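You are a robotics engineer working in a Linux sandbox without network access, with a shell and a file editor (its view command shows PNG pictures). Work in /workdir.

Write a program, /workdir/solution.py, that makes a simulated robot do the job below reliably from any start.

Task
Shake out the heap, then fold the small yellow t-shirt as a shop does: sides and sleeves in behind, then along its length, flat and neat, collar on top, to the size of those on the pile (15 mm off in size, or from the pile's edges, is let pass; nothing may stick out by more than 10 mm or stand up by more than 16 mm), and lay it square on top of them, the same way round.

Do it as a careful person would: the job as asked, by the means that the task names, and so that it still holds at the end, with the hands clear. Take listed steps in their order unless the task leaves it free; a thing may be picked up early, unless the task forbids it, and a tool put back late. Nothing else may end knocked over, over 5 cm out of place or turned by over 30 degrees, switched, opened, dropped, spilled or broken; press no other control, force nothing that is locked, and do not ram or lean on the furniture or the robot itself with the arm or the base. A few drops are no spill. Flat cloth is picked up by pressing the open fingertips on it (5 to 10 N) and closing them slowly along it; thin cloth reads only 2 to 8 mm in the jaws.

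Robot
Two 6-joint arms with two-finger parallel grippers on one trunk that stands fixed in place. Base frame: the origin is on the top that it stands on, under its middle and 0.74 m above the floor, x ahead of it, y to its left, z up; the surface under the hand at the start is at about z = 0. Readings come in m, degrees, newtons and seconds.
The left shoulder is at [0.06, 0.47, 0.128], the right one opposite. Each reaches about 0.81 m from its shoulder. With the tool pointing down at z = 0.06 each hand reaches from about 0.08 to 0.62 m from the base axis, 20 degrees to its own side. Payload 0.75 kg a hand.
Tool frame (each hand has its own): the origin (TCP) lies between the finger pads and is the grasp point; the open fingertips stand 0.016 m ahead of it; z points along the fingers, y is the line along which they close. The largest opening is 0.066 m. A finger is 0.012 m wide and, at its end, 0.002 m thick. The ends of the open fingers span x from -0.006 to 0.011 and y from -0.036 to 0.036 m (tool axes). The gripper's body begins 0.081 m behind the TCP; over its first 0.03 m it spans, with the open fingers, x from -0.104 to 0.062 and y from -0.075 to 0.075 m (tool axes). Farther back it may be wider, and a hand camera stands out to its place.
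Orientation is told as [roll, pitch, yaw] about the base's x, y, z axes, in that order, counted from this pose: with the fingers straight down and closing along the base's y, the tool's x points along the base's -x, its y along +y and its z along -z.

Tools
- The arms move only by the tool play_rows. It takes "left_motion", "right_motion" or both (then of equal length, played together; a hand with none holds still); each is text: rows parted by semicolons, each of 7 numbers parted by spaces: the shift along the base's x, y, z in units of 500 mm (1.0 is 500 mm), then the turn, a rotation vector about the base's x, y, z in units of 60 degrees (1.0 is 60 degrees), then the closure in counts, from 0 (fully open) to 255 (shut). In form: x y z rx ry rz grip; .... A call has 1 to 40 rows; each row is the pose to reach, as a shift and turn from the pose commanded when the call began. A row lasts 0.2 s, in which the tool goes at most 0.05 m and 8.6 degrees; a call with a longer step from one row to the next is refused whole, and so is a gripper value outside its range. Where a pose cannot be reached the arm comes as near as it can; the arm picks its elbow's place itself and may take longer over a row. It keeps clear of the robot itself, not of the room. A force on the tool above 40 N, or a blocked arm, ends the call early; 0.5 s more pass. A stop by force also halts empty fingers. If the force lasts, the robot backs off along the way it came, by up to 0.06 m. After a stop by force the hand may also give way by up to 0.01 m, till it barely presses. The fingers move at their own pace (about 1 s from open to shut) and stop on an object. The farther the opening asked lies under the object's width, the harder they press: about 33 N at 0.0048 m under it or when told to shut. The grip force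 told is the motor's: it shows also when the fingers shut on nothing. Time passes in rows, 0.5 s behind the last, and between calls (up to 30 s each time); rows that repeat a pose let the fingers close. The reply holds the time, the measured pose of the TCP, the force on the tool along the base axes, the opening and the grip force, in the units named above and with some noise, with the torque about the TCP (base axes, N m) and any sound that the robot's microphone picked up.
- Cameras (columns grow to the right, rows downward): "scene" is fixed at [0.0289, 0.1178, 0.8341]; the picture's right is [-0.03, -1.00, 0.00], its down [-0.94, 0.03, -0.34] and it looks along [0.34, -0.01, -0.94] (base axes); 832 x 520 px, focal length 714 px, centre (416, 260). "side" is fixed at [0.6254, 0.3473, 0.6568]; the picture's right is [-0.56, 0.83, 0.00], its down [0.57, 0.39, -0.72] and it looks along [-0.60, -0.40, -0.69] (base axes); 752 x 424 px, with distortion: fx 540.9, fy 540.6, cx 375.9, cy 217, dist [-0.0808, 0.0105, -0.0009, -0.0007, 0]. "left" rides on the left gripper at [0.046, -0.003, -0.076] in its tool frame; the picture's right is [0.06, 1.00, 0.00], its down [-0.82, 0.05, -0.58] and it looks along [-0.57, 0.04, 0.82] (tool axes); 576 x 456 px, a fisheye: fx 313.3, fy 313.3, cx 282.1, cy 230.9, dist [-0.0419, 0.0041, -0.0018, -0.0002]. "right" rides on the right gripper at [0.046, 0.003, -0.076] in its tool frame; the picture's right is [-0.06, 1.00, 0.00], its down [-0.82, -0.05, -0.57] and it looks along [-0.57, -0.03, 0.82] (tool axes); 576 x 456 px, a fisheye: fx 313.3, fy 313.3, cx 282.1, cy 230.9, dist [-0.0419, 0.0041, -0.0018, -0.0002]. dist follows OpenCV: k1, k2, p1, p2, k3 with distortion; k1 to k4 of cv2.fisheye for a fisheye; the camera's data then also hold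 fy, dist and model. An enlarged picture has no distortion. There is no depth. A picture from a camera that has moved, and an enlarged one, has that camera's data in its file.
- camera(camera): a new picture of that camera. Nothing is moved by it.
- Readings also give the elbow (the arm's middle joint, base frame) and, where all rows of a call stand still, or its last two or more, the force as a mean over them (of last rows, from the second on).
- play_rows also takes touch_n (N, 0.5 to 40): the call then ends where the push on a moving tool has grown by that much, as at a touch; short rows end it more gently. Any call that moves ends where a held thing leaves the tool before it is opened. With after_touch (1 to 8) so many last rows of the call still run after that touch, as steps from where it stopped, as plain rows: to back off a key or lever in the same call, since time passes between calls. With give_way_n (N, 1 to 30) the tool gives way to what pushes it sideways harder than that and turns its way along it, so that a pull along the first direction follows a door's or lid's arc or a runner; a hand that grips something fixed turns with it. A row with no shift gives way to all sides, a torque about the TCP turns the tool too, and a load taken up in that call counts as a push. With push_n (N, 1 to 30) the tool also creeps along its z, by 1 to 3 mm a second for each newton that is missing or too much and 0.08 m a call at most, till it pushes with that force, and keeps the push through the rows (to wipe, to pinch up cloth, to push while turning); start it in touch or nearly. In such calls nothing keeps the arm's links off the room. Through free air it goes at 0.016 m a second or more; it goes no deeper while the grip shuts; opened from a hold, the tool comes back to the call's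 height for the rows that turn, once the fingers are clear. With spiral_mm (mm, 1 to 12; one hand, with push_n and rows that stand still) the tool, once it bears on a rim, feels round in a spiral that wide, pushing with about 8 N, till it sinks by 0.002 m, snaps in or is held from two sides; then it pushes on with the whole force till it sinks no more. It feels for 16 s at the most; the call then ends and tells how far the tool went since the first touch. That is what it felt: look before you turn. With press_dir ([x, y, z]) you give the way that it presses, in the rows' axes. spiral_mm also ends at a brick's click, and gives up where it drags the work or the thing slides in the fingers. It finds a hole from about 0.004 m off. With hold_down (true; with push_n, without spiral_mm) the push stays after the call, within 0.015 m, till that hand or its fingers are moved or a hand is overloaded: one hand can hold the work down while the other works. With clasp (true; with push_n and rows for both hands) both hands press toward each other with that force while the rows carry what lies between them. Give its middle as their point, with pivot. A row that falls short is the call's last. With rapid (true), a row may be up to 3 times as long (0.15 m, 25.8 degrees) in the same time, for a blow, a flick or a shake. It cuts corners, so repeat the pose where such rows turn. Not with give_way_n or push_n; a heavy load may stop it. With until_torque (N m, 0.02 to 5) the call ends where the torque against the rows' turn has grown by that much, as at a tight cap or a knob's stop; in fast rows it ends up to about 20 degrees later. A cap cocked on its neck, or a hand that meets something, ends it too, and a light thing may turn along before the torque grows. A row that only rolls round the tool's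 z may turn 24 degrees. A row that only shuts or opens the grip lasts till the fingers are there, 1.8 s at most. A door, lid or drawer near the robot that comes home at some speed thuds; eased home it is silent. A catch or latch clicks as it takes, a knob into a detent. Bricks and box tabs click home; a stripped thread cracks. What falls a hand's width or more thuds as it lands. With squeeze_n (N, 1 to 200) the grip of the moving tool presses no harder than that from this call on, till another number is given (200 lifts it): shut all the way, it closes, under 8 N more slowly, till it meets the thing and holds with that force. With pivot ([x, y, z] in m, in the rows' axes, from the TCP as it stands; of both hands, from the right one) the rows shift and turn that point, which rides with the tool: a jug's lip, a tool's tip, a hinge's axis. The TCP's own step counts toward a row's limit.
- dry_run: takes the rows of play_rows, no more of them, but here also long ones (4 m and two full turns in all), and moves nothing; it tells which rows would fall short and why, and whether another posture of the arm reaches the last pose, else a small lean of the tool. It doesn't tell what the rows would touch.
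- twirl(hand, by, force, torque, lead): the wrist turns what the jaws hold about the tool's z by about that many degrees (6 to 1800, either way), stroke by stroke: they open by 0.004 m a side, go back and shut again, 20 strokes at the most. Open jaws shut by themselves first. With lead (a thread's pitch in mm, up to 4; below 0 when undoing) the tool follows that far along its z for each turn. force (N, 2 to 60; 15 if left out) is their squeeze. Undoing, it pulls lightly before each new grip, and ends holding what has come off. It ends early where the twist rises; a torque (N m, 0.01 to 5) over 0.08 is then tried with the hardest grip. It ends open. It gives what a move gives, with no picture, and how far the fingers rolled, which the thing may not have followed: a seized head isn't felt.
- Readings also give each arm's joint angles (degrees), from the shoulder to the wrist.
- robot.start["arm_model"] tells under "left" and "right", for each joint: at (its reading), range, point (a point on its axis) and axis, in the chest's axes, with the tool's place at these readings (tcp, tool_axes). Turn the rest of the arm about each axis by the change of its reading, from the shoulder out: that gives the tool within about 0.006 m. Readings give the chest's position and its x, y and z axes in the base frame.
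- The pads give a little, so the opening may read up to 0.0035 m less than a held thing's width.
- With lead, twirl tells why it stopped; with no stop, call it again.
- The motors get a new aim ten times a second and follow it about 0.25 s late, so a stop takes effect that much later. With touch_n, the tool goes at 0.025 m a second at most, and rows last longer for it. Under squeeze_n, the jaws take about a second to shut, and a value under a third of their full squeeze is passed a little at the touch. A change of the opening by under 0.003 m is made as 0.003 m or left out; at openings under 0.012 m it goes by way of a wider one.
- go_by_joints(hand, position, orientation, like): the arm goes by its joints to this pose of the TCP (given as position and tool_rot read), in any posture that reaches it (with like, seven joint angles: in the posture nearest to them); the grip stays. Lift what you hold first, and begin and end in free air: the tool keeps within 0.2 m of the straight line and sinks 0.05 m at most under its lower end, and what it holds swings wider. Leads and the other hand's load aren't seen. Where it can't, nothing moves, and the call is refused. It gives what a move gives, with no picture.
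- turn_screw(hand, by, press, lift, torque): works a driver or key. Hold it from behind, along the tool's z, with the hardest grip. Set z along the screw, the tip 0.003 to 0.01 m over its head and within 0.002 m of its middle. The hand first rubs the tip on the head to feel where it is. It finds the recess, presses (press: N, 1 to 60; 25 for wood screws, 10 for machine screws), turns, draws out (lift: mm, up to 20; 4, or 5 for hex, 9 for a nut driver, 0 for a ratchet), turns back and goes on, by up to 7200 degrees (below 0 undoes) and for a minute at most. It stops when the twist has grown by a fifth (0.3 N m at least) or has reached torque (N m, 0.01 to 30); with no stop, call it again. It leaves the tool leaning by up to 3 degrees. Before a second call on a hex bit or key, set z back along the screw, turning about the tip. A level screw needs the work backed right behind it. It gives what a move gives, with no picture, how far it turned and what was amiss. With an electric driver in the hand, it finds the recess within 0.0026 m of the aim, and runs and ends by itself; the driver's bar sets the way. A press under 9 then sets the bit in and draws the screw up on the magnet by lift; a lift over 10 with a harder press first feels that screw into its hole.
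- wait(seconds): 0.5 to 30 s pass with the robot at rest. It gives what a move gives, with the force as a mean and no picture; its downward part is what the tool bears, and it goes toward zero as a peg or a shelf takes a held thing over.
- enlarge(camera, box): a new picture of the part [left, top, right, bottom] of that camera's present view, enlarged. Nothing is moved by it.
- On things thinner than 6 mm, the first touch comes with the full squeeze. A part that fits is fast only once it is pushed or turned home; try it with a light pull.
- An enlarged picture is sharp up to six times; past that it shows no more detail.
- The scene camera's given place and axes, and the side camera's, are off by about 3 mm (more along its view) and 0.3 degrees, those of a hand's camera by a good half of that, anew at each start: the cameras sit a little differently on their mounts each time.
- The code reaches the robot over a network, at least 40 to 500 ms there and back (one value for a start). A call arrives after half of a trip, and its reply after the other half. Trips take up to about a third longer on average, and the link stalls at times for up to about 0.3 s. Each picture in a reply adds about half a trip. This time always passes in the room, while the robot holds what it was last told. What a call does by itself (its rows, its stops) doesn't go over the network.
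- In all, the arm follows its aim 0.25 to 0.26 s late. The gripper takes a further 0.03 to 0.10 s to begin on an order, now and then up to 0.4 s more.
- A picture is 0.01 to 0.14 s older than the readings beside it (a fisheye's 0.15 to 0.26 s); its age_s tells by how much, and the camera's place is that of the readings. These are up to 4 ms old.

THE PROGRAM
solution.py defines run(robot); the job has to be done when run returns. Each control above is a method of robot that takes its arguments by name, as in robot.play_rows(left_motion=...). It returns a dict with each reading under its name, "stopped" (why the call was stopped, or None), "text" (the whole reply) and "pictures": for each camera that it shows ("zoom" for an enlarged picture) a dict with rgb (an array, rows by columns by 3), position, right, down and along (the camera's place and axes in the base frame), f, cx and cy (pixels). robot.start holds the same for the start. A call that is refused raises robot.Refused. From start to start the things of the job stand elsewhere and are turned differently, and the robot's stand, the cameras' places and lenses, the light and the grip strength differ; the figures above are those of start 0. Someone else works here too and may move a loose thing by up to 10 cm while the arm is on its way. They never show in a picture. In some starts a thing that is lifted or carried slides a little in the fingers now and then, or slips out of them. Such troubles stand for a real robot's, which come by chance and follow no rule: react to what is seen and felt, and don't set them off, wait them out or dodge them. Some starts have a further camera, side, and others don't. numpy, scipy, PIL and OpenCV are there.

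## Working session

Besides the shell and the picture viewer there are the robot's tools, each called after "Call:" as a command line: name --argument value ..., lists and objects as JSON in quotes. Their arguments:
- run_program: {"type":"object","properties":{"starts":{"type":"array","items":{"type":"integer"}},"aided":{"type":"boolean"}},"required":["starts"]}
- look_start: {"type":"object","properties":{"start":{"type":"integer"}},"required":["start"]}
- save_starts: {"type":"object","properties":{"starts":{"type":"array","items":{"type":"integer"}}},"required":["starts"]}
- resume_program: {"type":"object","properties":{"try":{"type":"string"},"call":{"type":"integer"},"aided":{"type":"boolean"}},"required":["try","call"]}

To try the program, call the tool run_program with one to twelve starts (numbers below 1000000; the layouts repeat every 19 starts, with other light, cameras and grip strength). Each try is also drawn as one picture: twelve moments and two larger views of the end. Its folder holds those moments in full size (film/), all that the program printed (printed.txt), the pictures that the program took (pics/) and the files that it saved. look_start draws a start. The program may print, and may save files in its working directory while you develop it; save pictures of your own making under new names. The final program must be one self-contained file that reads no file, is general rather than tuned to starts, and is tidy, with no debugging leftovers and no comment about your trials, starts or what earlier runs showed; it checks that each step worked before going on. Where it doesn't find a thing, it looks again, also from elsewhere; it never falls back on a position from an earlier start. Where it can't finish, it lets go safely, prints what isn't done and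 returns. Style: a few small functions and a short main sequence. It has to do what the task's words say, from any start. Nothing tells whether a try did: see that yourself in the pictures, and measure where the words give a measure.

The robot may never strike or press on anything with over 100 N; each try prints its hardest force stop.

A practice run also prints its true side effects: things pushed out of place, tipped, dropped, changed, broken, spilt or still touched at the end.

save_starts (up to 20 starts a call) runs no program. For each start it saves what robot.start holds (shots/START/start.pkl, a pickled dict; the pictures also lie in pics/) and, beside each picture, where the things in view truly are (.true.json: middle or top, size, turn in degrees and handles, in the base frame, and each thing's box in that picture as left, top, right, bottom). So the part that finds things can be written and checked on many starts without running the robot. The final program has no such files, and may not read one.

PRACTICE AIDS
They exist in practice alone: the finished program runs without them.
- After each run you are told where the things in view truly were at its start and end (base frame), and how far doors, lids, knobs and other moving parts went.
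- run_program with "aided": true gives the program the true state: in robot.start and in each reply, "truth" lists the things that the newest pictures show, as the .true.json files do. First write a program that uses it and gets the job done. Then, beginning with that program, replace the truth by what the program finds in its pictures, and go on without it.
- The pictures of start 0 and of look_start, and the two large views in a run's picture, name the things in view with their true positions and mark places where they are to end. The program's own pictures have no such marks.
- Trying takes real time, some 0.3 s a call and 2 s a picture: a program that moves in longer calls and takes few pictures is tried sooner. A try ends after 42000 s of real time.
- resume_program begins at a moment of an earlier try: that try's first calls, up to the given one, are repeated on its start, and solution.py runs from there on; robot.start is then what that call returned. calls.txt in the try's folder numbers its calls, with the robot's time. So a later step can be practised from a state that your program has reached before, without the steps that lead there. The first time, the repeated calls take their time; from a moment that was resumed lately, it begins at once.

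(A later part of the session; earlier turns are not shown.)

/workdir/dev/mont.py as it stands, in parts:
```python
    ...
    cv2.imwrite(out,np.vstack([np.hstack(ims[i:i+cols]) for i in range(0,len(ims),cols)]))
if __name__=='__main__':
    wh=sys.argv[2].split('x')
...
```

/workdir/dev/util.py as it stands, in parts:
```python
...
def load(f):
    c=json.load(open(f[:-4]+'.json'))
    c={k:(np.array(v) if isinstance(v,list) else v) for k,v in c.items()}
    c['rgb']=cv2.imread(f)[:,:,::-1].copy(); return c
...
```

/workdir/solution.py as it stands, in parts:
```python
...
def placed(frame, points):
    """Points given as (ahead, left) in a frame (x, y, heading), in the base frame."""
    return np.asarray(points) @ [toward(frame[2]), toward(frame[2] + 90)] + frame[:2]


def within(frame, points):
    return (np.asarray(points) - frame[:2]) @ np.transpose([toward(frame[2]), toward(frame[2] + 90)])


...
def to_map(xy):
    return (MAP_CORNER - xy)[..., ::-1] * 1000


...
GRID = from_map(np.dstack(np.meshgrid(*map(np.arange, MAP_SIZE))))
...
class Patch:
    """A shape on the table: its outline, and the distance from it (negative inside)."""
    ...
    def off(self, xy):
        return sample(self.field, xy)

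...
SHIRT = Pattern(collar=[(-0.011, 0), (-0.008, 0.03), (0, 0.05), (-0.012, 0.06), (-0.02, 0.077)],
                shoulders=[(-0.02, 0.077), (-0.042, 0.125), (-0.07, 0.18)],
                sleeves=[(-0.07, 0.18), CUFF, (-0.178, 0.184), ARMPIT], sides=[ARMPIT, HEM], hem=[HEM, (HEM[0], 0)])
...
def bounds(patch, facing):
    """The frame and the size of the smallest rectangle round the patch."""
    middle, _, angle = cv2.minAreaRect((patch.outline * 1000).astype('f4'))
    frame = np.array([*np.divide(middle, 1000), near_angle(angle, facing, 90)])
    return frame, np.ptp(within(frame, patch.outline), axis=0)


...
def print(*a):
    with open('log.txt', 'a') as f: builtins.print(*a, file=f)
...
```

```bash
cd /workdir; cat dev/job.py
```

```text
CAMERAS = ('scene', 'side', 'left')
FIRST = {}                       # the fixed cameras' pictures before anything is moved


def usable(arms, cameras=CAMERAS):
    return [c for c in cameras if (not arms.holds(c) if c in HANDS else c in arms.robot.start['pictures'])]


def look(arms, camera, about=None, width=None):
    """A picture, enlarged to a width round the place if one is given; a hand goes there for it and comes back."""
    if camera in HANDS:
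        back, view = arms.spot[camera], spot((max(0.24, about[0] - 0.1), np.clip(about[1], 0.05, 0.48)), 0.27, 0)
        arms.move({camera: [raised(back, 0.2), view, view]}, gap=JAWS)
    picture = arms.robot.camera(camera=camera)['pictures'][camera]
    if width:
        size, point = np.array(picture['rgb'].shape[1::-1]), [*about, 0]
        half = size * min(0.5, width / 2 * picture['f'] / dist(point, picture['position']) / size[0])
        uv = np.clip(project(picture, point), half, size - half)
        picture = arms.robot.enlarge(camera=camera, box=[int(v) for v in (*(uv - half), *(uv + half))])['pictures']['zoom']
    if camera in HANDS:
        arms.move({camera: [raised(back, 0.2), back]})
    return picture


def see(arms, colour, z, cameras=CAMERAS, about=(0.38, 0.08)):
    """The patch of that colour, whose edges lie at height z; further cameras fill in what the first one misses."""
    mask, blind = np.zeros(GRID.shape[:2], bool), True
    for camera in usable(arms, cameras):
        picture = look(arms, camera, about)
        plan, first = plan_view(picture, z), plan_view(FIRST.get(camera, picture), z)
        in_view = ndimage.binary_erosion(ndimage.binary_fill_holes(plan.any(-1)), iterations=3, border_value=1)
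        mask = mask | blind & in_view & colour(plan, first)
        if mask.any():
            blind, about = blind & ~in_view, GRID[mask].mean(0)
            if not (blind & ndimage.binary_dilation(mask, iterations=2)).any():
                break
    mask = largest(mask, mask)
    if not mask.any():
        raise Mishap(f'nothing {colour.__name__} is in sight')
    return Patch(mask)


def bounds(patch, facing):
    """The frame and the size of the smallest rectangle round the patch."""
    middle, _, angle = cv2.minAreaRect((patch.outline * 1000).astype('f4'))
    frame = np.array([*np.divide(middle, 1000), near_angle(angle, facing, 90)])
    return frame, np.ptp(within(frame, patch.outline), axis=0)


def extents(patch, frame, way, places):
    """How far the patch reaches toward one side of the frame (way, in degrees), at places along that side."""
    out, along = within(frame + (0, 0, way), patch.outline).T
    return np.array([out[abs(along - place) < 0.003].max(initial=0) for place in places])


def neckline(picture, frame, step=0.0005):
    """How clearly a seam curves as deep below the neck's edge as it does on the front; None where it can't be seen."""
    plan = plan_view(picture, 0.005, placed(frame, np.dstack(np.mgrid[0.02:-0.12:-step, 0.05:-0.05:-step])))
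    cloth = yellowness(plan, 2) > 0.25
    edge = np.argmax(cloth[:, 80:120].mean(1) > 0.5)
    if not 10 < edge < 130 or not plan[edge - 10, 100].any() or cloth[edge + 50:edge + 135, 20:180].mean() < 0.98:
        return None
    dark = ndimage.gaussian_filter(np.log(plan[edge:edge + 150, :, 1] + 10.0), (1.3, 3), order=(2, 0))
    depth, middle, radius, across = np.mgrid[0.038:0.068:step, -0.02:0.02:21j, 0.035:0.06:4j, -0.026:0.026:27j]
    seams = ndimage.map_coordinates(dark, [(depth - across ** 2 / (2 * radius)) / step, (0.05 - middle - across) / step], order=1)
    return np.percentile(seams, 30, axis=-1).max() / np.median(abs(dark[60:]))


def front_up(arms, frame):
    for camera in usable(arms):
        clearness = neckline(look(arms, camera, placed(frame, (-0.05, 0)), 0.24), frame)
        if clearness is not None:
            return clearness > 2
    raise Mishap('the collar is not in sight')


# ---------------------------------------------------------------- shaking out

FLAT = np.array([0.515, 0.045, 0])         # where both hands reach both fold lines
LANE = np.array([(0.15, -0.08), (0.6, 0.22)])


def draw_out(arms, over, lane):
    """Lift the shirt with the left hand, shake it and trail it along a lane."""
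    h = 'left'
    high, dip, first = spot((0.27, 0.03), 0.58, -60), spot((0.27, 0.03), 0.48, -60), spot(lane[0], 0.48, -60)
    arms.move({h: [spot(over, 0.25, -60), high]})
    arms.move({h: [dip, high, dip, high, high]}, 0.14, rapid=True)
    arms.move({h: [raised(first, 0.5), first, first, spot((0.1, 0.9) @ lane, 0.06, -60), spot(lane[1], 0.02, -60)]},
              [0.04, 0.04, 0.04, 0.028, 0.014])
    if not arms.holds(h):
        raise Mishap('the cloth slipped from the fingers')


def trail(arms, shirt, xy):
    """Draw the shirt out from one point until it lies long; gives the end still held and the loose end."""
    h = 'left'
    for tries_left in 2, 1, 0:
        inward = GRID[(dist(GRID, shirt.nearest(xy)) < 0.05) & (shirt.field < 0)].mean(0)
        pinch(arms, {h: spot(xy, 0, near_angle(heading(inward - xy) + 90, arms.azimuth(h, xy), 180))}, middle=shirt.middle)
        draw_out(arms, (xy + shirt.middle) / 2, LANE)
        shirt = see(arms, yellow, 0.004)
        xy = shirt.tip(dist(shirt.outline, LANE[1]))
        note('rope', dist(xy, LANE[1]))  # DBG
        if dist(xy, LANE[1]) > 0.33:
            return shirt, LANE[1], xy
        let_go(arms, [h], 0.045)
        arms.move({h: [spot(LANE[1], 0.13, -60)]})
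    raise Mishap('the heap stays bunched')


def spread(arms, shirt, left, right):
    """Take the shirt by two points, shake it out between the hands and lay it down away from the robot."""
    yaw = {h: 0 if arms.holds(h) else -90 * SIDE[h] for h in HANDS}
    def hold(span):
        return {h: spot((0, SIDE[h] * span / 2), 0, yaw[h]) for h in HANDS}
    start, above = np.array([*(left + right) / 2, near_angle(heading(left - right) - 90, 0)]), np.array([0.3, 0.06, 0])
    pinch(arms, {h: w for h, w in posed(hold(dist(left, right)), start).items() if not arms.holds(h)}, middle=shirt.middle)
    carry(arms, hold(min(dist(left, right), 0.415)), [((start + above) / 2, 0.2)], 0.045)
    wide = hold(min(dist(left, right) + 0.03, 0.415))
    carry(arms, wide, [(above, 0.44)], 0.045)
    carry(arms, wide, [(above, 0.38, (0.07, 0)), (above, 0.45)] * 2 + [(above, 0.44)], 0.14, rapid=True)
    carry(arms, wide, [(above, z, (-0.15, 0)) for z in (0.4, 0.36, 0.33)] + [(above, 0.012, (0.24, 0))], [0.035] * 3 + [0.03])
    let_go(arms)
    park(arms)


def lift_hem(arms, frame, corners, z):
    """Raise the hem so that the collar falls out, and draw the shirt back to the folding place."""
    def hold(inward):
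        return {h: spot(corners[h] - (0, inward * SIDE[h]), 0, 0) for h in HANDS}
    bunched = np.clip((0.249 - dist(*corners.values())) / 2, 0, 0.012)
    lifted = hold(0.016 - bunched)
    pinch(arms, posed(hold(0.004), frame), 0.038, frame[:2])
    carry(arms, lifted, [(FLAT, 0.16, (0.21, 0)), (FLAT, 0.27, (0.28, 0)), (FLAT, 0.32, (0.37, 0)), (FLAT, z, (0.36, 0))])
    carry(arms, lifted, [(FLAT, 0.2, (0.18, 0)), (FLAT, 0.05, (0.05, 0), (15, 0)), (FLAT, 0.004, (0, 0), (15, 0))], [0.04, 0.04, 0.025])
    let_go(arms, gap=0.044)
    carry(arms, hold(-bunched), [(FLAT, 0.012, (-0.004, 0), (10, 0))], 0.01)
    park(arms)


def turn_over(arms, shirt, frame):
    """Swing the shirt a quarter turn by its sleeves, and spread it again with the hands changed over."""
    hold = {h: spot((-0.088, 0.158 * SIDE[h]), 0, -45 * SIDE[h]) for h in HANDS}
    swung = np.array([0.35, 0.01, -90])
    pinch(arms, posed(hold, frame), 0.038, shirt.middle)
    carry(arms, hold, [(frame, 0.15), (np.array([0.42, 0.08, -30]), 0.33), (swung, 0.33, (-0.05, 0)), (swung, 0.27, (-0.05, 0)),
                       (swung, 0.012, (0.088, 0))], [0.04, 0.04, 0.04, 0.03, 0.03])
    let_go(arms)
    park(arms)
    shirt = see(arms, yellow, 0.004)
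    spread(arms, shirt, *(shirt.tip(-dist(shirt.outline, placed(swung, (0.05, -0.35 * SIDE[h])))) for h in HANDS))


def lies_flat(shirt, frame, match, body, square):
    across = within(frame, shirt.outline)[:, 1]
    return (match['collar'] > 0.55 and match['collar'] + match['shoulders'] > 1.3 and min(square.values()) > 0.8
            and close_to(frame, body, 0.022, 5) and min(across.max(), -across.min()) > 0.16)


def shake_out(arms):
    """Work until the shirt lies flat, front up, in the folding place; gives its shape and frame."""
    lifts, stuck = 0, False
    for _ in range(24):
        shirt = see(arms, yellow, 0.004)
        (frame, match), (body, square) = SHIRT.fit(shirt), BODY.fit(shirt, range(-24, 25, 4))
        note('fit', frame, list(match.values()), body, list(square.values()), shirt.area)  # DBG
        flat = lies_flat(shirt, frame, match, body, square) and close_to(frame, FLAT, 0.045, 8)
        if flat and front_up(arms, frame):
            return shirt, frame
        seen = within(body, shirt.outline)
        hem = {h: seen[np.argmax(seen @ [-1, SIDE[h]] - (seen[:, 0] > -0.3))] + (0.018, -0.018 * SIDE[h]) for h in HANDS}
        hem_free = abs(body[2]) < 35 and shirt.area > 0.066 and min(square.values()) > (0.55 if shirt.area > 0.095 else 0.72)
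        cuffs = [shirt.tip(shirt.outline @ toward(frame[2] - 75 * SIDE[h])) for h in HANDS]
        cuffs_free = (match['collar'] + match['shoulders'] > 1.4 and abs(frame[2]) > 105 and shirt.area > 0.055
                      and dist(*cuffs) > 0.31 and all(arms.radius(h, xy) < 0.65 for h, xy in zip(HANDS, cuffs)))
        try:
            if flat and not stuck:
                turn_over(arms, shirt, frame)
            elif hem_free and lifts < 3 and not stuck:
                lift_hem(arms, body, hem, (0.32, 0.38, 0.35)[lifts])
                lifts += 1
                continue
            elif cuffs_free and not stuck:
                spread(arms, shirt, *cuffs)
            else:
                far = np.maximum(0, dist(shirt.outline, arms.shoulder['left'][:2]) - 0.6)
                core = shirt.outline.mean(0) + 0.1 * toward(30) * (shirt.area > 0.04)
                spread(arms, *trail(arms, shirt, shirt.tip(dist(shirt.outline, core) - 3 * far, 0.013)))
            lifts, stuck = 0, False
        except Mishap as trouble:
            print(f'Taking a new hold: {trouble}.')
            clear_hands(arms)
            lifts, stuck = 0, not stuck
    raise Mishap('the shirt would not lie flat')


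# ---------------------------------------------------------------- folding

FOLD = {-1: (0.076, 0.075), 1: (0.076, 0.075)}      # the fold lines from the shirt's middle, at shoulder and hem
UPPER_HALF = 0.196
PILE_SIZE, PILE_TOP = np.array([0.199, 0.18]), 0.041


def pair(half, left, right):
    """A hold from both sides, the fingers leaning inward by so many degrees."""
    return {'left': spot((0, half), 0, -90, (0, -left)), 'right': spot((0, -half), 0, 90, (0, right))}


def pat(arms, hold, frame, places, z, gap):
    """Press the creases down with the open fingertips."""
    carry(arms, hold, [(frame, z + 0.11, places[0])] + [(frame, z + up, place) for place in places for up in (0.055, 0.018, 0, 0, 0.055)],
          0.048, gap=gap)
    park(arms, hold)


def fold_side(arms, shirt, frame, goal, s):
    """Lift the shirt along a fold line, so that the side and sleeve hang, and lay it down over them."""
    line = np.arange(-0.45, 0.03, 0.001)
    line = line[shirt.off(placed(frame, np.c_[line, 0 * line + s * FOLD[s][0]])) < 0]
    if len(line) < 320:
        raise Mishap('the shirt has not stayed flat')
    def hold(stretch):
        return {h: spot((a, s * b), 0, 0)
                for h, a, b in zip(HANDS[::s], (line[-1] - 0.024 + stretch, line[0] + 0.02 - stretch), FOLD[s])}
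    def station(where, z, inward, tilt=0):
        return where, z, (0, -s * inward), (0, -s * tilt)
    pinch(arms, posed(hold(0), frame), 0.036, placed(frame, (-0.2, s * 0.075)), evenly=True)
    carry(arms, hold(0.004), [station(frame, 0.08, 0.055), station(goal, 0.16, 0.12)], 0.03)
    carry(arms, hold(0.004), [station(goal, 0.16, 0.152)] * 3, 0.03, trim=True)
    carry(arms, hold(0.004), [station(goal, 0.132, 0.126), station(goal, 0.05, 0.057, 15), station(goal, 0.016, 0.013, 28)], 0.02)
    let_go(arms, gap=0.02)
    carry(arms, hold(0.004), [station(goal, 0.06, -0.009, 25)], 0.018)
    park(arms)
    return see(arms, yellow, 0.008)


def fold_sides(arms, shirt, frame):
    """Fold both sides and sleeves in behind; gives the frame of the strip that is left."""
    goal, along = np.array([FLAT[0], -0.004, 0]), np.linspace(-0.35, -0.06, 30)
    shirt = fold_side(arms, shirt, frame, goal, -1)
    edge = -extents(shirt, goal, -90, along)
    slope, offset = np.polyfit(along, edge, 1)
    frame = np.array([*placed(goal, (0, offset + FOLD[-1][0])), np.degrees(slope + np.ptp(FOLD[-1]) / 0.33)])
    note('edge', frame, np.ptp(edge - slope * along))  # DBG
    if np.ptp(edge - slope * along) > 0.022 or dist(frame[:2], goal[:2]) > 0.045 or abs(frame[2]) > 10:
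        raise Mishap('the first side is not folded straight')
    shirt = fold_side(arms, shirt, frame, frame, 1)
    strip, size = bounds(shirt, 0)
    widths = extents(shirt, strip, -90, along + 0.19) + extents(shirt, strip, 90, -along - 0.19)
    note('strip', strip, size, widths.min(), widths.mean(), widths.max()); profile(shirt, strip, (0.15, 0.08, 0, -0.08, -0.17))  # DBG
    if abs(widths.mean() - 0.15) > 0.018 or np.ptp(widths) > 0.025 or size[0] < 0.365:
        raise Mishap('the sides are not folded in evenly')
    pat(arms, pair(size[1] / 2 - 0.02, 24, 24), strip, [(a, 0) for a in (0.125, 0.045, -0.035, -0.11, -0.162)], 0.002, 0.043)
    return strip


def make_strip(arms):
    for _ in range(4):
        flat = shake_out(arms)
        try:
            return fold_sides(arms, *flat)
        except Mishap as trouble:
            print(f'Shaking out again: {trouble}.')
            clear_hands(arms)
    raise Mishap('the sides would not fold in evenly')


def fold_onto(arms, shirt, pile):
    """Hang the strip from its middle, lay it on the pile with the hem half underneath, and pat it flat."""
    def station(ahead, z, tilt=0):
        return pile, PILE_TOP + z, (ahead, 0.001), (tilt, 0)
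    strip, size = bounds(shirt, 0)
    note('strip1', strip, size); profile(shirt, strip, np.array([0.35, 0.15, -0.1, -0.35]) * size[0])  # DBG
    if size[0] < 0.365 or size[1] > 0.18 or abs(strip[2]) > 20:
        raise Mishap('the folded sides have come undone')
    left, right = (extents(shirt, strip, way, (-0.035, 0, 0.035)).max() for way in (90, -90))
    crease = np.array([*placed(strip, (size[0] / 2 - UPPER_HALF, (left - right) / 2)), strip[2]])
    slack, taut = pair(U - 0.003, LT, RT), pair(U + 0.003, LT, RT)
    pinch(arms, posed(pair(U, LT, RT), crease), GAP, evenly=True)
    thin = {h: arms.spot[h] for h in HANDS if arms.reading[h + '_grip_width'] < 0.0052}
    if thin:
        let_go(arms, thin, GAP + 0.008)
        shut(arms, thin, 12)
    d = (GAP - 0.042) / 2
    carry(arms, slack, [(crease, 0.06), (crease, 0.285)], 0.03)
    carry(arms, slack, [station(0.14, 0.25), station(0.117, 0.225 - d)], 0.03)
    snap(arms, 'side')  # DBG
    carry(arms, slack, [station(0.11, 0.185 - d), station(0.063, 0.157 - d)], 0.022, trim=True)
    carry(arms, taut, [station(-0.006 + d / 2, 0.1 - d / 2, 5)], 0.022, trim=True)
    carry(arms, taut, [station(-0.051 + d, 0.05, 12), station(-0.071 + d, 0.022, 20)], 0.022, trim=True)
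    let_go(arms, gap=0.024)
    carry(arms, taut, [station(-0.095 + d, 0.07, 15)], 0.015, trim=True)
    carry(arms, pair(0.12, 0, 0), [station(-0.085, 0.14)])
    park(arms)
    pat(arms, {'left': spot((0, 0), 0, -90)}, pile, [(a, b) for a in (-0.053, 0.038) for b in (-0.02, 0.02, 0.058, -0.058)],
        PILE_TOP + 0.008, 0.048)


def check_fold(shirt, pile):
    """Measure the folded shirt against the pile under it."""
    frame, size = bounds(shirt, pile[2])
    sides = [extents(shirt, pile, way, np.linspace(-0.065, 0.065, 27)) for way in (0, 90, 180, 270)]
    seen = within(pile, shirt.outline)
    off_size, off_edge = abs(size - PILE_SIZE).max(), abs([seen.max(0), -seen.min(0)] - PILE_SIZE / 2).max()
    sticks_out = max(side.max() - np.percentile(side, 70) for side in sides)
    print(f'Folded to {size[0] * 1000:.0f} x {size[1] * 1000:.0f} mm, up to {off_edge * 1000:.0f} mm off the edges of the pile.')
    note('check', off_size, off_edge, sticks_out, frame[2] - pile[2])  # DBG
    if max(off_size, off_edge) > 0.013 or sticks_out > 0.008 or abs(frame[2] - pile[2]) > 8:
        raise Mishap('the folded shirt does not match the pile')


def take_off(arms, shirt, pile):
    """Take a badly laid shirt away from the pile and put it down beside it."""
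    xy, z = placed(pile, (0.045, -0.045)), PILE_TOP + 0.004
    if shirt.off(xy[None])[0] > -0.01:
        xy = shirt.tip(dist(shirt.outline, pile[:2]))
        z = z * (abs(within(pile, xy)) < PILE_SIZE / 2 + 0.02).all()
    pinch(arms, {'left': spot(xy, z, -60)}, middle=shirt.middle)
    draw_out(arms, xy, np.array([(0.15, -0.07), (0.5, -0.04)]))
    clear_hands(arms)


# ---------------------------------------------------------------- the pile

def find_pile(arms, colour, about=(0.36, 0.42, 0)):
    """The pile's frame, by the outline of its top shirt, seen with the fixed cameras or else with the left hand's."""
    h, facing = 'left', round(about[2])
    aside = spot((0.11, 0.18), 0.1, -70) if about[1] > 0.26 else PARK[h]
    arms.move({h: [raised(arms.spot[h], 0.17), raised(aside, 0.17), aside, aside]}, gap=JAWS)
    for cameras in CAMERAS, [h], [h]:
        try:
            patch = see(arms, colour, 0.03 if colour is green else 0.05, cameras, about)
        except Mishap:
            continue
        frame, match = FOLDED.fit(patch, range(facing - 56, facing + 57, 4))
        note('pile', cameras[0], frame, list(match.values()), patch.area)  # DBG
        if patch.area > 0.025 and np.mean(list(match.values())) > (0.7 if colour is green else 0.5):
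            return frame
        about = patch.middle
    raise Mishap('the pile is not to be found')


def slide_pile(arms, pile, goal, colour=green):
    """Slide the pile by pressing lightly on its top."""
    h = 'left'
    for _ in range(3):
        on = spot(pile, PILE_TOP + (0.003 if colour is green else 0.012), -40)
        arms.move({h: [raised(arms.spot[h], 0.15), raised(on, 0.13), raised(on, on[2] + 0.02), on]}, [0.048, 0.048, 0.045, 0.01], JAWS)
        arms.move({h: [on] * 6 + [spot(goal, on[2], on[3] + goal[2] - pile[2])] * 2}, 0.014, push_n=11)
        park(arms, [h])
        pile = find_pile(arms, colour, goal)
        if close_to(pile, goal, 0.03, 12):
            return pile
    raise Mishap('the pile would not slide')


def push_pile(arms, pile, goal, way):
    """Push the pile along an arc by its lowest shirt; way is the side pushed toward, in degrees from the collar."""
    def behind(frame, back):
        facing = frame[2] + way
        return spot(frame[:2] - back * toward(facing), 0.012, frame[2] - way, 32 * toward(facing))
    h, half = 'left', 0.085 if way else 0.094
    bend = (pile + goal) / 2
    bend[:2] = pile[:2] + dist(pile[:2], goal[:2]) / 2 * toward(pile[2] + way)
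    arc = [behind((1 - t) ** 2 * pile + 2 * t * (1 - t) * bend + t * t * goal, half) for t in np.linspace(0, 1, 5)]
    start, off = behind(pile, half + 0.035), raised(behind(goal, half + 0.035), 0.025)
    arms.move({h: [raised(arms.spot[h], 0.17), raised(start, 0.17), raised(start, 0.04), start]}, [0.048] * 3 + [0.015], JAWS)
    arms.move({h: arc + [arc[-1], off, raised(off, 0.17)]}, [0.012] + [0.018] * 6 + [0.045])


def return_pile(arms, pile, home):
    """Push the pile back to its place from the side, which leaves the top shirt untouched."""
    for _ in range(5):
        turn = np.clip(2 * heading(home - pile) - 180 - pile[2], home[2] - 8, home[2] + 8) - pile[2]
        ahead, left = within(pile + (0, 0, turn / 2), home[:2])
        note('return', pile, home, turn, ahead, left)  # DBG
        if dist(pile[:2], home[:2]) < 0.025 or max(ahead, left) < 0.02:
            break
        if ahead > 0.03 and left > 0.19:
            goal, way = np.array([*placed(pile, (0, left - 0.15)), pile[2] - 2]), 90
        elif ahead > min(0.03, left):
            goal, way = np.array([*placed(pile, (ahead, 0)), pile[2]]), 0
        else:
            goal, way = np.array([*home[:2], pile[2] + np.clip(turn - 5, -220 * left, 220 * left)]), 90
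        push_pile(arms, pile, goal, way)
        pile = find_pile(arms, yellow, goal)
    if not close_to(pile, home, 0.036, 22):
        slide_pile(arms, pile, home, yellow)


# ---------------------------------------------------------------- the job

def fold_shirt(arms):
    home = None
    for tries_left in reversed(range(5)):
        strip = make_strip(arms)
        pile = find_pile(arms, green)
        home = pile if home is None else home
        pile = slide_pile(arms, pile, np.array([0.31, strip[1] + 0.178, 0]))
        try:
            fold_onto(arms, see(arms, yellow, 0.008), pile)
            check_fold(see(arms, yellow, 0.052), pile)
            break
        except Mishap as trouble:
            clear_hands(arms)
            if not tries_left:
                return_pile(arms, pile, home)
                raise
            print(f'Beginning again: {trouble}.')
            take_off(arms, see(arms, yellow, 0.03), pile)
            slide_pile(arms, find_pile(arms, green, pile), home)
            park(arms, ['left'])
    return_pile(arms, pile, home)


def run(robot):
    arms = Arms(robot)
    robot.arms = arms  # DBG
    try:
        for h in HANDS:
            arms.jump(h, PARK[h])
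        FIRST.update({camera: look(arms, camera) for camera in usable(arms, CAMERAS[:2])})
        try:
            fold_shirt(arms)
        finally:
            clear_hands(arms)
        print('The shirt lies folded on the pile.')
    except (Mishap, robot.Refused) as trouble:
        print(f'Not done: {trouble}.')
```

```bash
cd /workdir; cat dev/dbg.py dev/v8.py
```

```text
# ================================================================ DEBUG
import builtins, os, time, traceback
T0 = time.time()
try: START = int(os.getcwd().split('start')[-1].split('_')[0])
except ValueError: START = int(os.environ.get('START', 0))
def print(*a):
    with open('log.txt', 'a') as f: builtins.print(*a, file=f)
def note(*a):
    print('  ', *[x if isinstance(x, str) else str(np.round(x, 3).tolist()).replace(', ', ',') for x in a])
TRUTH = {}
class Spy:
    def __init__(s, robot):
        s.r, s.start, s.Refused, s.arms, s.n, s.shots, s.last = robot, robot.start, robot.Refused, None, 0, 0, None
        s.note(s.start)
        if 'arm_model' not in s.start or 'left_position' not in s.start:
            s.start = dict(robot.wait(seconds=0.5), arm_model={h: {'point': [0, [0.06, 0.47 * SIDE[h], 0]]} for h in HANDS})
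            s.start['pictures'] = {c: robot.camera(camera=c)['pictures'][c] for c in ('scene', 'side')}
    def note(s, r):
        for t in r.get('truth') or []:
            if 'yellow t-shirt' in t['name']: TRUTH['shirt'] = t
            if 'folded green' in t['name']: TRUTH['pile'] = t
            if 'folded orange' in t['name']: TRUTH['under'] = t
    def __getattr__(s, name):
        def call(**k):
            r = s.last = getattr(s.r, name)(**k); s.n += 1; s.note(r)
            if name in ('play_rows', 'go_by_joints'):
                tag = '/'.join(f.name for f in traceback.extract_stack()[-6:-1] if f.name not in ('call', 'play', 'move', 'run', 'main', 'carry', '<module>', '_run_code'))
                hs = [h for h in HANDS if h + '_motion' in k or k.get('hand') == h]
                extra = [l for l in r['text'].split('\n') if not l.startswith(('left_', 'right_', 'chest', 'time_s', 'stops so far', 'hardest press')) and 'joints allow' not in l]
                print(f"#{s.n} {r['time_s']:.1f}s/{time.time()-T0:.0f} {tag}", *[f"| {h[0]} {np.round(s.arms.spot[h][:3] * 1000).astype(int).tolist()} e{np.round(1000 * (r[h + '_position'] - s.arms.pose[h][0])).astype(int).tolist()} F{np.round(r[h + '_ft_force']).astype(int).tolist()} w{r[h + '_grip_width'] * 1000:.1f}".replace(', ', ',') for h in hs], *(['!!'] if any(extra) else []), *extra)
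            return r
        return call
_see, _look, PICS = see, look, []
def look(arms, camera, about=None, width=None):
    p = _look(arms, camera, about, width); PICS.append((camera, p)); return p
def see(arms, colour, z, cameras=CAMERAS, about=(0.38, 0.08)):
    if arms.reading['time_s'] > CAP and traceback.extract_stack()[-2].name == 'shake_out': raise TimeoutError
    try:
        P = None; PICS.clear()
        P = _see(arms, colour, z, cameras, about)
        return P
    finally:
        s = arms.robot; im = 0; t = TRUTH.get('shirt')
        for c, p in PICS[::-1]:
            v = plan_view(p, z)[:, :, ::-1]; im = np.where(v.any(-1, keepdims=True), v, im).astype('u1')
        im = np.ascontiguousarray(im)
        if t and colour is yellow:
            note('truth', t['own_corners'], 'neck', t['neck'], 'open', t['lies_open'], 'top', t['top_z'])
            for p, col in zip(t['own_corners'] + [t['neck']], [(0, 0, 255), (255, 0, 255), (255, 0, 0), (255, 255, 0), (0, 255, 0)]):
                cv2.circle(im, tuple(int(v) for v in to_map(p[:2])), 7, col, 2)
        if z > 0.02 and 'pile' in TRUTH:
            p = np.array([*TRUTH['pile']['centre'][:2], TRUTH['pile']['yaw'] + 90])
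            note('truepile', p, 'under', within(p, TRUTH['under']['centre'][:2]) if 'under' in TRUTH else '', *(['BOX', within(p, np.array(t['corners'])[:, :2]), 'top', t['top_z']] if colour is yellow and t else []))
        if P is not None:
            for p in P.outline[::12]: cv2.circle(im, tuple(int(v) for v in to_map(p)), 1, (255, 255, 255), -1)
            np.save(f'out{s.shots:02d}.npy', P.outline.astype('f4'))
        x0 = 0 if P is not None and P.middle[1] > 0.27 else 260
        im = im[30:630, x0:x0 + 620].copy(); cv2.putText(im, f'{s.n} ' + traceback.extract_stack()[-2].name, (5, 590), 0, 1.3, (0, 0, 255), 3)
        print(f'   top{s.shots:02d} (call {s.n})', *[c for c, p in PICS])
        cv2.imwrite(f'top{s.shots:02d}.jpg', im); s.shots += 1
def snap(arms, *cams):
    for c in cams:
        try:
            if c == 'side':
                p = np.mean([arms.spot[h][:3] for h in HANDS if arms.gap[h] == 0] or [[0.31, 0.2, 0.1]], 0) * [1, 1, 0.55]
                if 'side' not in TRUTH: TRUTH['side'] = arms.robot.camera(camera=c)['pictures'][c]
                size = np.array(TRUTH['side']['rgb'].shape[1::-1])
                uv = np.clip(project(TRUTH['side'], p), [150, 94], size - [150, 94])
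                r = arms.robot.enlarge(camera=c, box=[int(v) for v in (*(uv - [150, 94]), *(uv + [150, 94]))])['pictures']['zoom']
            else:
                r = arms.robot.camera(camera=c)['pictures'][c]
            cv2.imwrite(f'snap{arms.robot.n:03d}.jpg', r['rgb'][:, :, ::-1])
        except (arms.robot.Refused, KeyError): pass
import pickle
def touch_pictures(arms, spots):
    if dist(spots['left'][:2], spots['right'][:2]) > 0.1: return
    mid = (spots['left'][:2] + spots['right'][:2]) / 2
    out = {'reading': {k: v for k, v in arms.reading.items() if k not in ('pictures', 'truth')}, 'spots': spots}
    for c in usable(arms, CAMERAS[:2]): out[c] = _look(arms, c, mid, 0.3)
    for h in HANDS: out[h] = arms.robot.camera(camera=h)['pictures'][h]
    for c in ('scene', 'side', *HANDS):
        out[c] = dict(out[c]); cv2.imwrite(f'touch{arms.robot.n:03d}_{c}.jpg', out[c].pop('rgb')[:, :, ::-1], [cv2.IMWRITE_JPEG_QUALITY, 97])
    pickle.dump(out, open(f'touch{arms.robot.n:03d}.pkl', 'wb'))
def true_face_up(frame):
    c = np.array(TRUTH['shirt']['own_corners'])[:, :2]
    return within(frame, c[3])[1] > within(frame, c[2])[1]
def profile(patch, frame, aheads):
    q = within(frame, patch.outline); t = TRUTH.get('shirt')
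    edges = [[f(q[abs(q[:, 0] - a) < 0.004, 1], initial=0) for f in (np.max, np.min)] for a in aheads]
    note('profile', edges, *(['neck', within(frame, t['neck'][:2]), 'own', within(frame, np.array(t['own_corners'])[:, :2])] if t else []))
def zooms(arms, pile):
    for c in usable(arms, CAMERAS[:2]):
        p = _look(arms, c, pile[:2] + 0.05 / 0.7 * (pile[:2] - FIRST[c]['position'][:2]), 0.42)
        cv2.imwrite(f'pack_{c}{arms.robot.n:03d}.jpg', p['rgb'][:, :, ::-1])
_front_up = front_up
def front_up(arms, frame):
    r = _front_up(arms, frame); out = []
    for c in usable(arms, CAMERAS if ALL_FACES else CAMERAS[:1]):
        p = _look(arms, c, placed(frame, (-0.05, 0)), 0.24); out.append(f'{c} {neckline(p, frame)}'[:len(c) + 6])
        cv2.imwrite(f'face_{c}{arms.robot.n:03d}.jpg', plan_view(p, 0.005, placed(frame, np.dstack(np.mgrid[0:-0.1:-0.0005, 0.07:-0.07:-0.0005])))[:, :, ::-1])
    note('FACE', str('shirt' in TRUTH and true_face_up(frame)), frame, 'said', str(r), *out)
    return r
_check_fold, CHECKS = check_fold, []
def check_fold(packet, pile):
    q = within(pile, packet.outline); CHECKS.append(1)
    note('packet', *bounds(packet, 0), q.min(0), q.max(0), pile); profile(packet, pile, (0.06, 0, -0.07))
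    zooms(SPY[0].arms, pile)
    late = SPY[0].arms.reading['time_s'] > LIMIT
    try: _check_fold(packet, pile)
    except Mishap:
        note('CHECK FAILED')
        if not late: raise
    if FORCE and len(CHECKS) == 1 and not late: raise Mishap('forced')
_run, SPY = run, []
def run(robot):
    SPY.append(Spy(robot)); note('VARIANT', VARIANT)
    try: _run(SPY[0])
    except TimeoutError: return note('CAPPED')
    except Exception: print(traceback.format_exc()); raise
    if 'pile' in TRUTH:
        arms = SPY[0].arms; arms.move({'left': [spot((0.11, 0.18), 0.17, -70), spot((0.11, 0.18), 0.1, -70)]})
        packet = see(arms, yellow, 0.052); pile = np.array([*TRUTH['pile']['centre'][:2], TRUTH['pile']['yaw'] + 90]); q = within(pile, packet.outline)
        note('final', *bounds(packet, pile[2]), q.min(0), q.max(0), pile); profile(packet, pile, (0.06, 0, -0.07)); zooms(arms, pile)

STARTS = [3829, 3887, 3909, 3929, 3950, 3952, 3987, 1900, 1983, 2106, 3863, 2084]
V = STARTS.index(START) if START in STARTS else 0
LIMIT, CAP, ALL_FACES, FORCE = 0, 245, False, False
U, LT, RT = (0.019, 34, 47)
GAP = [0.044, 0.056][V % 2]
VARIANT = [GAP]
def return_pile(*a): raise TimeoutError
```

```bash
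cd /workdir; cat dev/q27.py; python3 dev/q27.py 021 024; cat dev/k6.py; cat dev/q22.py dev/q23.py
```

```text
import sys,glob,re,json,numpy as np
sys.path.insert(0,'.')
from solution import within,placed
num=lambda d:int(d.split('start')[1].split('_')[0])
def arrs(l): return [np.array(json.loads(x)) for x in re.findall(r'\[[-\d.,\[\]e]+\]',l)]
r=lambda v:str(np.round(np.array(v,float)*1000).astype(int).tolist()).replace(', ',',')
for run in sys.argv[1:]:
  for d in sorted(glob.glob(f'runs/{run}_start*'),key=num):
    L=open(d+'/log.txt').read().split('\n'); o=[]
    for i,l in enumerate(L):
        if l.startswith('   truth'): own,neck=arrs(l)[:2]
        if l.startswith('   top'): out=np.load(d+f'/out{l.split()[0][3:]}.npy')
        if l.startswith('   FACE'):
            f=arrs(l)[0]; q=within(f,out); o=[num(d),'flat',r(f[:2]),round(f[2]),'n',r(within(f,neck[:2])[1]),'sl',r([q[:,1].min(),q[:,1].max()]),'hem',r(within(f,own[:2,:2])[:,1])]
        if 'fold_side/pinch/shut' in l: o+=['g'+'/'.join(re.findall(r' w([\d.]+)',l))]
        if l.startswith(('   edge','   strip ')):
            f=np.array([*neck[:2],arrs(l)[0][2]]); q=within(f,out)
            o+=['|','R',r([q[abs(q[:,0]-a)<.004,1].min() for a in(-.025,-.07,-.15)])]
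            if 'strip' in l: print(*o,'L',r([q[abs(q[:,0]-a)<.004,1].max() for a in(-.025,-.07,-.15)]))
            else: o+=['ny',r(neck[1])]
1900 flat [524,32] -1 n -10 sl [-185,218] hem [137,-148] | R [-60,-60,-59] ny -18 | R [-55,-55,-55] L [99,97,96]
1983 flat [512,34] 0 n -9 sl [-181,191] hem [139,-148] | R [-64,-62,-56] ny -11 | R [-63,-63,-61] L [84,87,85]
2106 flat [516,45] 0 n -3 sl [-167,212] hem [136,-138] | R [-76,-79,-77] ny -3 | R [-74,-72,-73] L [73,71,71]
3829 flat [519,42] -1 n -3 sl [-178,218] hem [146,-146] | R [-58,-58,-57] ny -19 | R [-70,-73,-75] L [79,76,73]
3887 flat [521,21] -3 n -3 sl [-172,226] hem [135,-154] | R [-74,-73,-71] ny -6 | R [-72,-76,-79] L [87,85,80]
3909 flat [521,43] 1 n 0 sl [-193,181] hem [143,-148] | R [-69,-68,-68] ny -7 | R [-81,-83,-90] L [44,45,46]
3929 flat [522,49] 1 n -1 sl [-212,181] hem [123,-124] | R [-82,-82,-83] ny 7 | R [-84,-84,-83] L [65,68,64]
3950 flat [521,29] -3 n 1 sl [-194,228] hem [148,-140] | R [-69,-72,-70] ny 1 | R [-61,-62,-67] L [78,78,75]
3952 flat [520,37] -1 n -2 sl [-193,210] hem [145,-131] | R [-76,-75,-73] ny 1 | R [-60,-60,-63] L [74,75,74]
3987 flat [519,42] -1 n 8 sl [-186,197] hem [127,-137] | R [-94,-94,-90] ny 9 | R [-88,-86,-85] L [63,60,61]
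1900 flat [523,37] 0 n -10 sl [-189,207] hem [140,-144] g5.9/6.9 | R [-53,-52,-53] ny -24 g5.3/2.6 | R [-56,-56,-56] L [96,94,90]
1983 flat [509,32] 0 n -7 sl [-182,203] hem [136,-145] g7.3/2.0 | R [-64,-62,-61] ny -1 g5.1/6.6 | R [-48,-48,-49] L [98,101,102]
2084 flat [516,38] 1 n -2 sl [-191,174] hem [148,-129] g3.4/5.3 | R [-84,-85,-82] ny -4 g3.6/4.3 | R [-88,-88,-89] L [57,60,59]
2106 flat [514,43] -1 n -3 sl [-208,199] hem [145,-138] g6.5/4.3 | R [-90,-94,-92] ny 12 g4.3/6.5 | R [-72,-76,-80] L [66,72,74]
3829 flat [517,43] 0 n -3 sl [-177,197] hem [145,-146] g5.2/2.9 | R [-75,-73,-66] ny -3 g5.2/5.8 | R [-69,-65,-67] L [75,77,79]
3863 flat [513,39] -1 n -4 sl [-189,174] hem [143,-138] g3.4/2.9 | R [-68,-71,-71] ny -5 g4.4/3.6 | R [-75,-75,-76] L [73,67,69]
3887 flat [522,23] -4 n 1 sl [-177,226] hem [135,-153] g4.7/4.6 | R [-69,-69,-68] ny -12 g6.1/6.5 | R [-83,-78,-72] L [94,90,85]
3909 flat [520,35] -3 n -1 sl [-189,195] hem [141,-142] g4.0/3.4 | R [-65,-65,-65] ny -14 g7.0/7.0 | R [-44,-42,-40] L [93,92,90]
3929 flat [521,36] -1 n 0 sl [-177,206] hem [147,-134] g2.3/6.1 | R [-87,-97,-97] ny -4 g6.8/2.3 | R [-91,-92,-89] L [60,60,55]
3950 flat [518,21] -4 n 2 sl [-180,218] hem [142,-144] g4.6/5.3 | R [-82,-83,-81] ny -3 g5.5/3.7 | R [-79,-80,-81] L [74,75,70]
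3952 flat [519,28] -2 n 2 sl [-179,214] hem [147,-148] g3.8/5.0 | R [-82,-81,-72] ny -4 g3.2/2.5 | R [-64,-68,-70] L [72,71,67]
3987 flat [522,43] 0 n 2 sl [-193,184] hem [131,-137] g6.1/5.0 | R [-88,-86,-85] ny 5 g4.6/4.4 | R [-84,-84,-85] L [69,59,61]
from fake import *
A=setup(2); S.SPY.append(A.robot); S.touch_pictures=lambda *a:0
pa=A.play
def play(rows,**k):
    if len(rows)==2:
      for (a,_),(b,_) in list(zip(*rows.values()))[::-8][::-1]:
        o=[]
        for h,w in zip(rows,(a,b)):
            p,r=A.pose_at(h,w); z=r.apply(S.DOWN); o+=[h[0],np.round(w[:4],2).tolist(),round(np.degrees(np.arccos(min(1,-z[2])))),round(1000*S.dist(p+S.TIP*z,w[:3]))]
        builtins.print(*o)
    pa(rows,**k)
A.play=play
S.see=lambda *a,**k:rect(np.array([.35,.08,0]),-.2,.2,.07)
S.turn_over(A,flat(S.FLAT),S.FLAT)
A.play=pa
S.fold_side(A,flat(S.FLAT),S.FLAT,np.array([.515,-.004,0]),-1)
g=np.array([.515,-.004,0]);S.fold_side(A,flat(g),g,g,1)
st=np.array([.32,-.004,0]);p=np.array([.315,.19,3])
S.fold_onto(A,rect(st,-.195,.195,.075),p)
print(''.join(l for l in open('log.txt') if '!!' in l or 'settle ' in l[:12]), A.reading['time_s'])
import sys,glob,re,json,numpy as np
num=lambda d:int(d.split('start')[1].split('_')[0])
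def arrs(l): return [np.array(json.loads(x)) for x in re.findall(r'\[[-\d.,\[\]e]+\]',l)]
r=lambda v:str(np.round(np.array(v,float)*1000).astype(int).tolist()).replace(', ',',')
for d in sorted(glob.glob(f'runs/{sys.argv[1]}_start*'),key=num):
    if len(sys.argv)>2 and str(num(d)) not in sys.argv[2].split(','): continue
    L=open(d+'/log.txt').read().split('\n'); t=0; seq=''; top=''
    print('==',num(d),[l for l in L if 'VARIANT' in l][0].split()[-1])
    def out(*a):
        global seq
        print(f'  {t:.0f}s {top}',seq,*a); seq=''
    for i,l in enumerate(L):
        if l.startswith('#'): t=float(l.split()[1].split('s')[0])
        if l.startswith('   top'): top=l.split()[0][3:]
        if l.startswith('   fit'):
            nxt=next((x for x in L[i+1:] if x.startswith('#') and 'pinch' in x),'')
            seq+='H' if 'lift_hem' in nxt else 'T' if 'trail' in nxt else 'C' if 'spread' in nxt else ''
        if l.startswith('   FACE'): w=l.split(); out('FACE',w[1],*w[4:])
        if l.startswith('   edge'): edge=l.split()[-1]
        if l.startswith('   strip '):
            p=arrs(L[i+1]); out('strip',edge,r(arrs(l)[1]),r(l.split()[-3:]),'w',r(p[0][:,0]-p[0][:,1]),*(['neck',r(p[1][1]),'own',r(p[2][:,1])] if len(p)>1 else []))
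        if l.startswith(('   packet','   final')):
            a=arrs(l);p=arrs(L[i+1]); tp=[x for x in L[:i] if x.startswith('   truepile')]
            out(l.split()[0],r(a[1]),'lo',r(a[2]),'hi',r(a[3]),'w',r(p[0][:,0]-p[0][:,1]),*(['neck',r(p[1]),'hem',r(p[2][:2]),'top',tp[-1].split()[-1]] if tp else []))
        if l.startswith('   check'): print('      ',l.strip(),'FAILED' if 'FAILED' in L[i+1] else 'ok')
        if l and l[0] not in '# ' and not l.startswith(('Folded to','The shirt lies')) or 'CAPPED' in l: out(l[:90])
"""packet zooms (scene), the ones at checks"""
import sys,glob,cv2,numpy as np
from mont import mont
num=lambda d:int(d.split('start')[1].split('_')[0])
cam=sys.argv[2] if len(sys.argv)>2 else 'scene'
fs=[]
for d in sorted(glob.glob(f'runs/{sys.argv[1]}_start*'),key=num):
    f=sorted(glob.glob(d+f'/pack_{cam}*.jpg')); fs+=f[:-1] if '   final' in open(d+'/log.txt').read() else f
ims=[]
for f in fs:
    im=cv2.imread(f); w=im.shape[1]; im=im[:,w//2-300:w//2+300].copy(); cv2.putText(im,f.split('start')[1][:-4].replace('/pack_'+cam,' '),(5,30),0,1,(0,255,0),2); ims.append(im)
mont(ims,'dev/m.png',5,400,347)
```

```bash
cd /workdir; cat > dev/q28.py <<'E'
import sys,glob,re,json,numpy as np,cv2
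sys.path.insert(0,'.')
import solution as S
from solution import within,placed
num=lambda d:int(d.split('start')[1].split('_')[0])
def arrs(l): return [np.array(json.loads(x)) for x in re.findall(r'\[[-\d.,\[\]e]+\]',l)]
r=lambda v:str(np.round(np.array(v,float)*1000).astype(int).tolist()).replace(', ',',')
def patch(out):
    m=np.zeros(S.GRID.shape[:2],'u1'); cv2.fillPoly(m,[np.round(S.to_map(out)).astype('i4')],1); return S.Patch(m>0)
if __name__=='__main__':
 for run in sys.argv[1:]:
  for d in sorted(glob.glob(f'runs/{run}_start*'),key=num):
    L=open(d+'/log.txt').read().split('\n')
    for i,l in enumerate(L):
        if l.startswith('   truth'): own,neck=arrs(l)[:2]
        if l.startswith('   top'): f=d+f'/out{l.split()[0][3:]}.npy'
        if l.startswith('   strip '):
            P=patch(np.load(f)); strip,size=S.bounds(P,0)
            shifts=np.mgrid[0.17:0.22:0.002,-0.04:0.04:0.002].reshape(2,-1).T
            pts=S.SHIRT.parts['collar']; pts=pts[abs(pts[:,1])<.062]
            c=np.minimum(abs(P.off(placed(strip,pts+shifts[:,None]))),0.006).mean(1)
            core=P.field<-.02
            so=S.ndimage.distance_transform_edt(~core)[P.field<0].max()-20
            print(run,num(d),'true',r(within(strip,neck[:2])[1]),'fit',r(shifts[c.argmin()]),round(c.min()*1000,1),'size',r(size),r(l.split()[-3:]),'so',round(so))
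        if l.startswith('   packet '):
            P=patch(np.load(f)); pile=arrs(l)[-1]; q=within(pile,P.outline); o=[]
            G=placed(pile,np.dstack(np.mgrid[-.15:.15:.001,-.15:.15:.001])); m=P.off(G)<0
            for k in 30,40,60:
                op=S.ndimage.binary_opening(m,np.ones((k,k))); o.append(round(S.ndimage.distance_transform_edt(~op)[m].max()))
            print('          packet',r(S.bounds(P,pile[2])[1]),r(q.min(0)),r(q.max(0)),'open',o)
E
python3 dev/q28.py 020 021 024
```

```text
020 1920 true 13 fit [196,12] 2.0 size [399,156] [140,143,150] so 9
          packet [200,212] [-94,-115] [113,98] open [9, 10, 18]
020 3807 true 14 fit [198,8] 2.0 size [397,160] [144,152,158] so 7
          packet [202,191] [-100,-95] [102,96] open [9, 10, 12]
020 3829 true -2 fit [190,0] 1.9 size [403,142] [131,137,140] so 15
          packet [200,184] [-102,-94] [103,90] open [16, 16, 16]
020 3829 true 12 fit [190,10] 2.1 size [395,147] [143,145,146] so 14
          packet [205,181] [-101,-87] [105,94] open [10, 10, 13]
020 3863 true 12 fit [196,14] 1.6 size [390,153] [142,146,151] so 7
          packet [208,216] [-103,-105] [105,111] open [8, 9, 16]
020 3887 true -1 fit [192,2] 2.2 size [393,163] [144,153,162] so 5
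          packet [200,206] [-96,-106] [108,98] open [9, 10, 11]
020 3887 true -6 fit [190,2] 1.6 size [387,166] [147,154,162] so 7
          packet [200,195] [-97,-103] [107,91] open [8, 10, 12]
020 3909 true 0 fit [188,6] 2.3 size [401,142] [133,137,142] so 12
          packet [204,190] [-94,-91] [112,98] open [9, 10, 12]
020 3929 true 16 fit [204,12] 1.5 size [411,150] [135,143,148] so 25
          packet [211,190] [-108,-87] [109,102] open [9, 10, 13]
020 3950 true 3 fit [192,10] 1.9 size [395,146] [132,138,144] so 7
          packet [205,177] [-99,-96] [107,82] open [8, 10, 11]
020 3952 true 17 fit [194,22] 2.6 size [394,154] [140,145,149] so 10
          packet [212,189] [-107,-79] [112,107] open [9, 11, 15]
020 3952 true 9 fit [194,10] 2.3 size [395,147] [135,141,143] so 7
          packet [210,186] [-103,-99] [107,87] open [9, 11, 12]
020 3987 true 9 fit [194,8] 2.4 size [399,154] [144,148,153] so 10
          packet [196,217] [-90,-123] [109,95] open [12, 14, 14]
021 1900 true -22 fit [188,-12] 2.3 size [404,156] [148,151,153] so 14
          packet [201,200] [-99,-100] [103,102] open [9, 10, 10]
021 1983 true -16 fit [192,-4] 2.0 size [401,162] [147,151,159] so 9
          packet [211,193] [-107,-92] [104,102] open [9, 10, 12]
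021 2106 true -2 fit [192,-2] 1.7 size [388,155] [140,147,155] so 7
          packet [200,236] [-88,-124] [112,113] open [7, 12, 18]
021 3829 true -2 fit [194,-2] 1.9 size [391,154] [141,149,151] so 7
          packet [200,180] [-106,-94] [101,86] open [10, 11, 20]
021 3887 true -3 fit [192,10] 2.5 size [400,167] [155,159,163] so 9
          packet [201,182] [-98,-87] [105,96] open [9, 11, 13]
021 3909 true 22 fit [190,6] 3.5 size [391,144] [126,137,144] so 9
          packet [201,173] [-94,-88] [107,85] open [6, 10, 12]
021 3929 true 8 fit [204,6] 1.7 size [408,153] [138,145,152] so 6
          packet [213,175] [-107,-107] [106,71] open [5, 6, 10]
021 3950 true -5 fit [190,-6] 2.2 size [388,148] [138,143,147] so 12
          packet [208,215] [-98,-113] [111,105] open [8, 8, 10]
021 3952 true -7 fit [192,-6] 1.5 size [386,146] [131,139,145] so 8
          packet [217,156] [-112,-87] [105,69] open [9, 11, 14]
021 3987 true 13 fit [192,14] 2.3 size [396,153] [142,145,150] so 7
          packet [207,211] [-82,-117] [126,95] open [14, 15, 17]
024 1900 true -19 fit [190,-14] 2.5 size [393,155] [144,150,154] so 6
          packet [201,186] [-97,-80] [106,105] open [10, 11, 13]
024 1983 true -34 fit [188,-22] 3.2 size [391,166] [148,154,163] so 12
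          packet [209,181] [-107,-86] [104,99] open [9, 11, 12]
024 2084 true 14 fit [194,18] 2.6 size [389,151] [145,148,150] so 6
          packet [202,174] [-97,-81] [114,93] open [8, 9, 10]
024 2106 true 3 fit [192,6] 3.0 size [385,156] [141,151,156] so 8
          packet [205,177] [-95,-95] [110,82] open [10, 12, 14]
024 3829 true -6 fit [192,-8] 1.8 size [390,159] [140,150,158] so 6
          packet [205,187] [-99,-83] [107,104] open [8, 9, 10]
024 3863 true 1 fit [192,4] 1.4 size [388,150] [141,144,147] so 6
          packet [221,182] [-112,-98] [110,86] open [7, 8, 10]
024 3887 true -6 fit [192,-2] 1.7 size [388,178] [148,156,171] so 7
024 3909 true -22 fit [192,-20] 2.0 size [389,143] [129,132,137] so 17
024 3929 true 16 fit [198,20] 2.2 size [406,154] [133,143,152] so 7
          packet [232,176] [-126,-92] [106,84] open [8, 10, 12]
024 3950 true 3 fit [190,12] 2.2 size [391,158] [147,151,156] so 6
          packet [203,182] [-102,-77] [104,104] open [8, 11, 12]
024 3952 true -1 fit [192,-4] 2.5 size [393,144] [136,139,142] so 10
          packet [208,166] [-105,-74] [109,93] open [14, 21, 21]
024 3987 true 8 fit [198,-2] 1.8 size [393,154] [141,146,149] so 6
          packet [197,174] [-89,-92] [112,80] open [10, 15, 18]
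```

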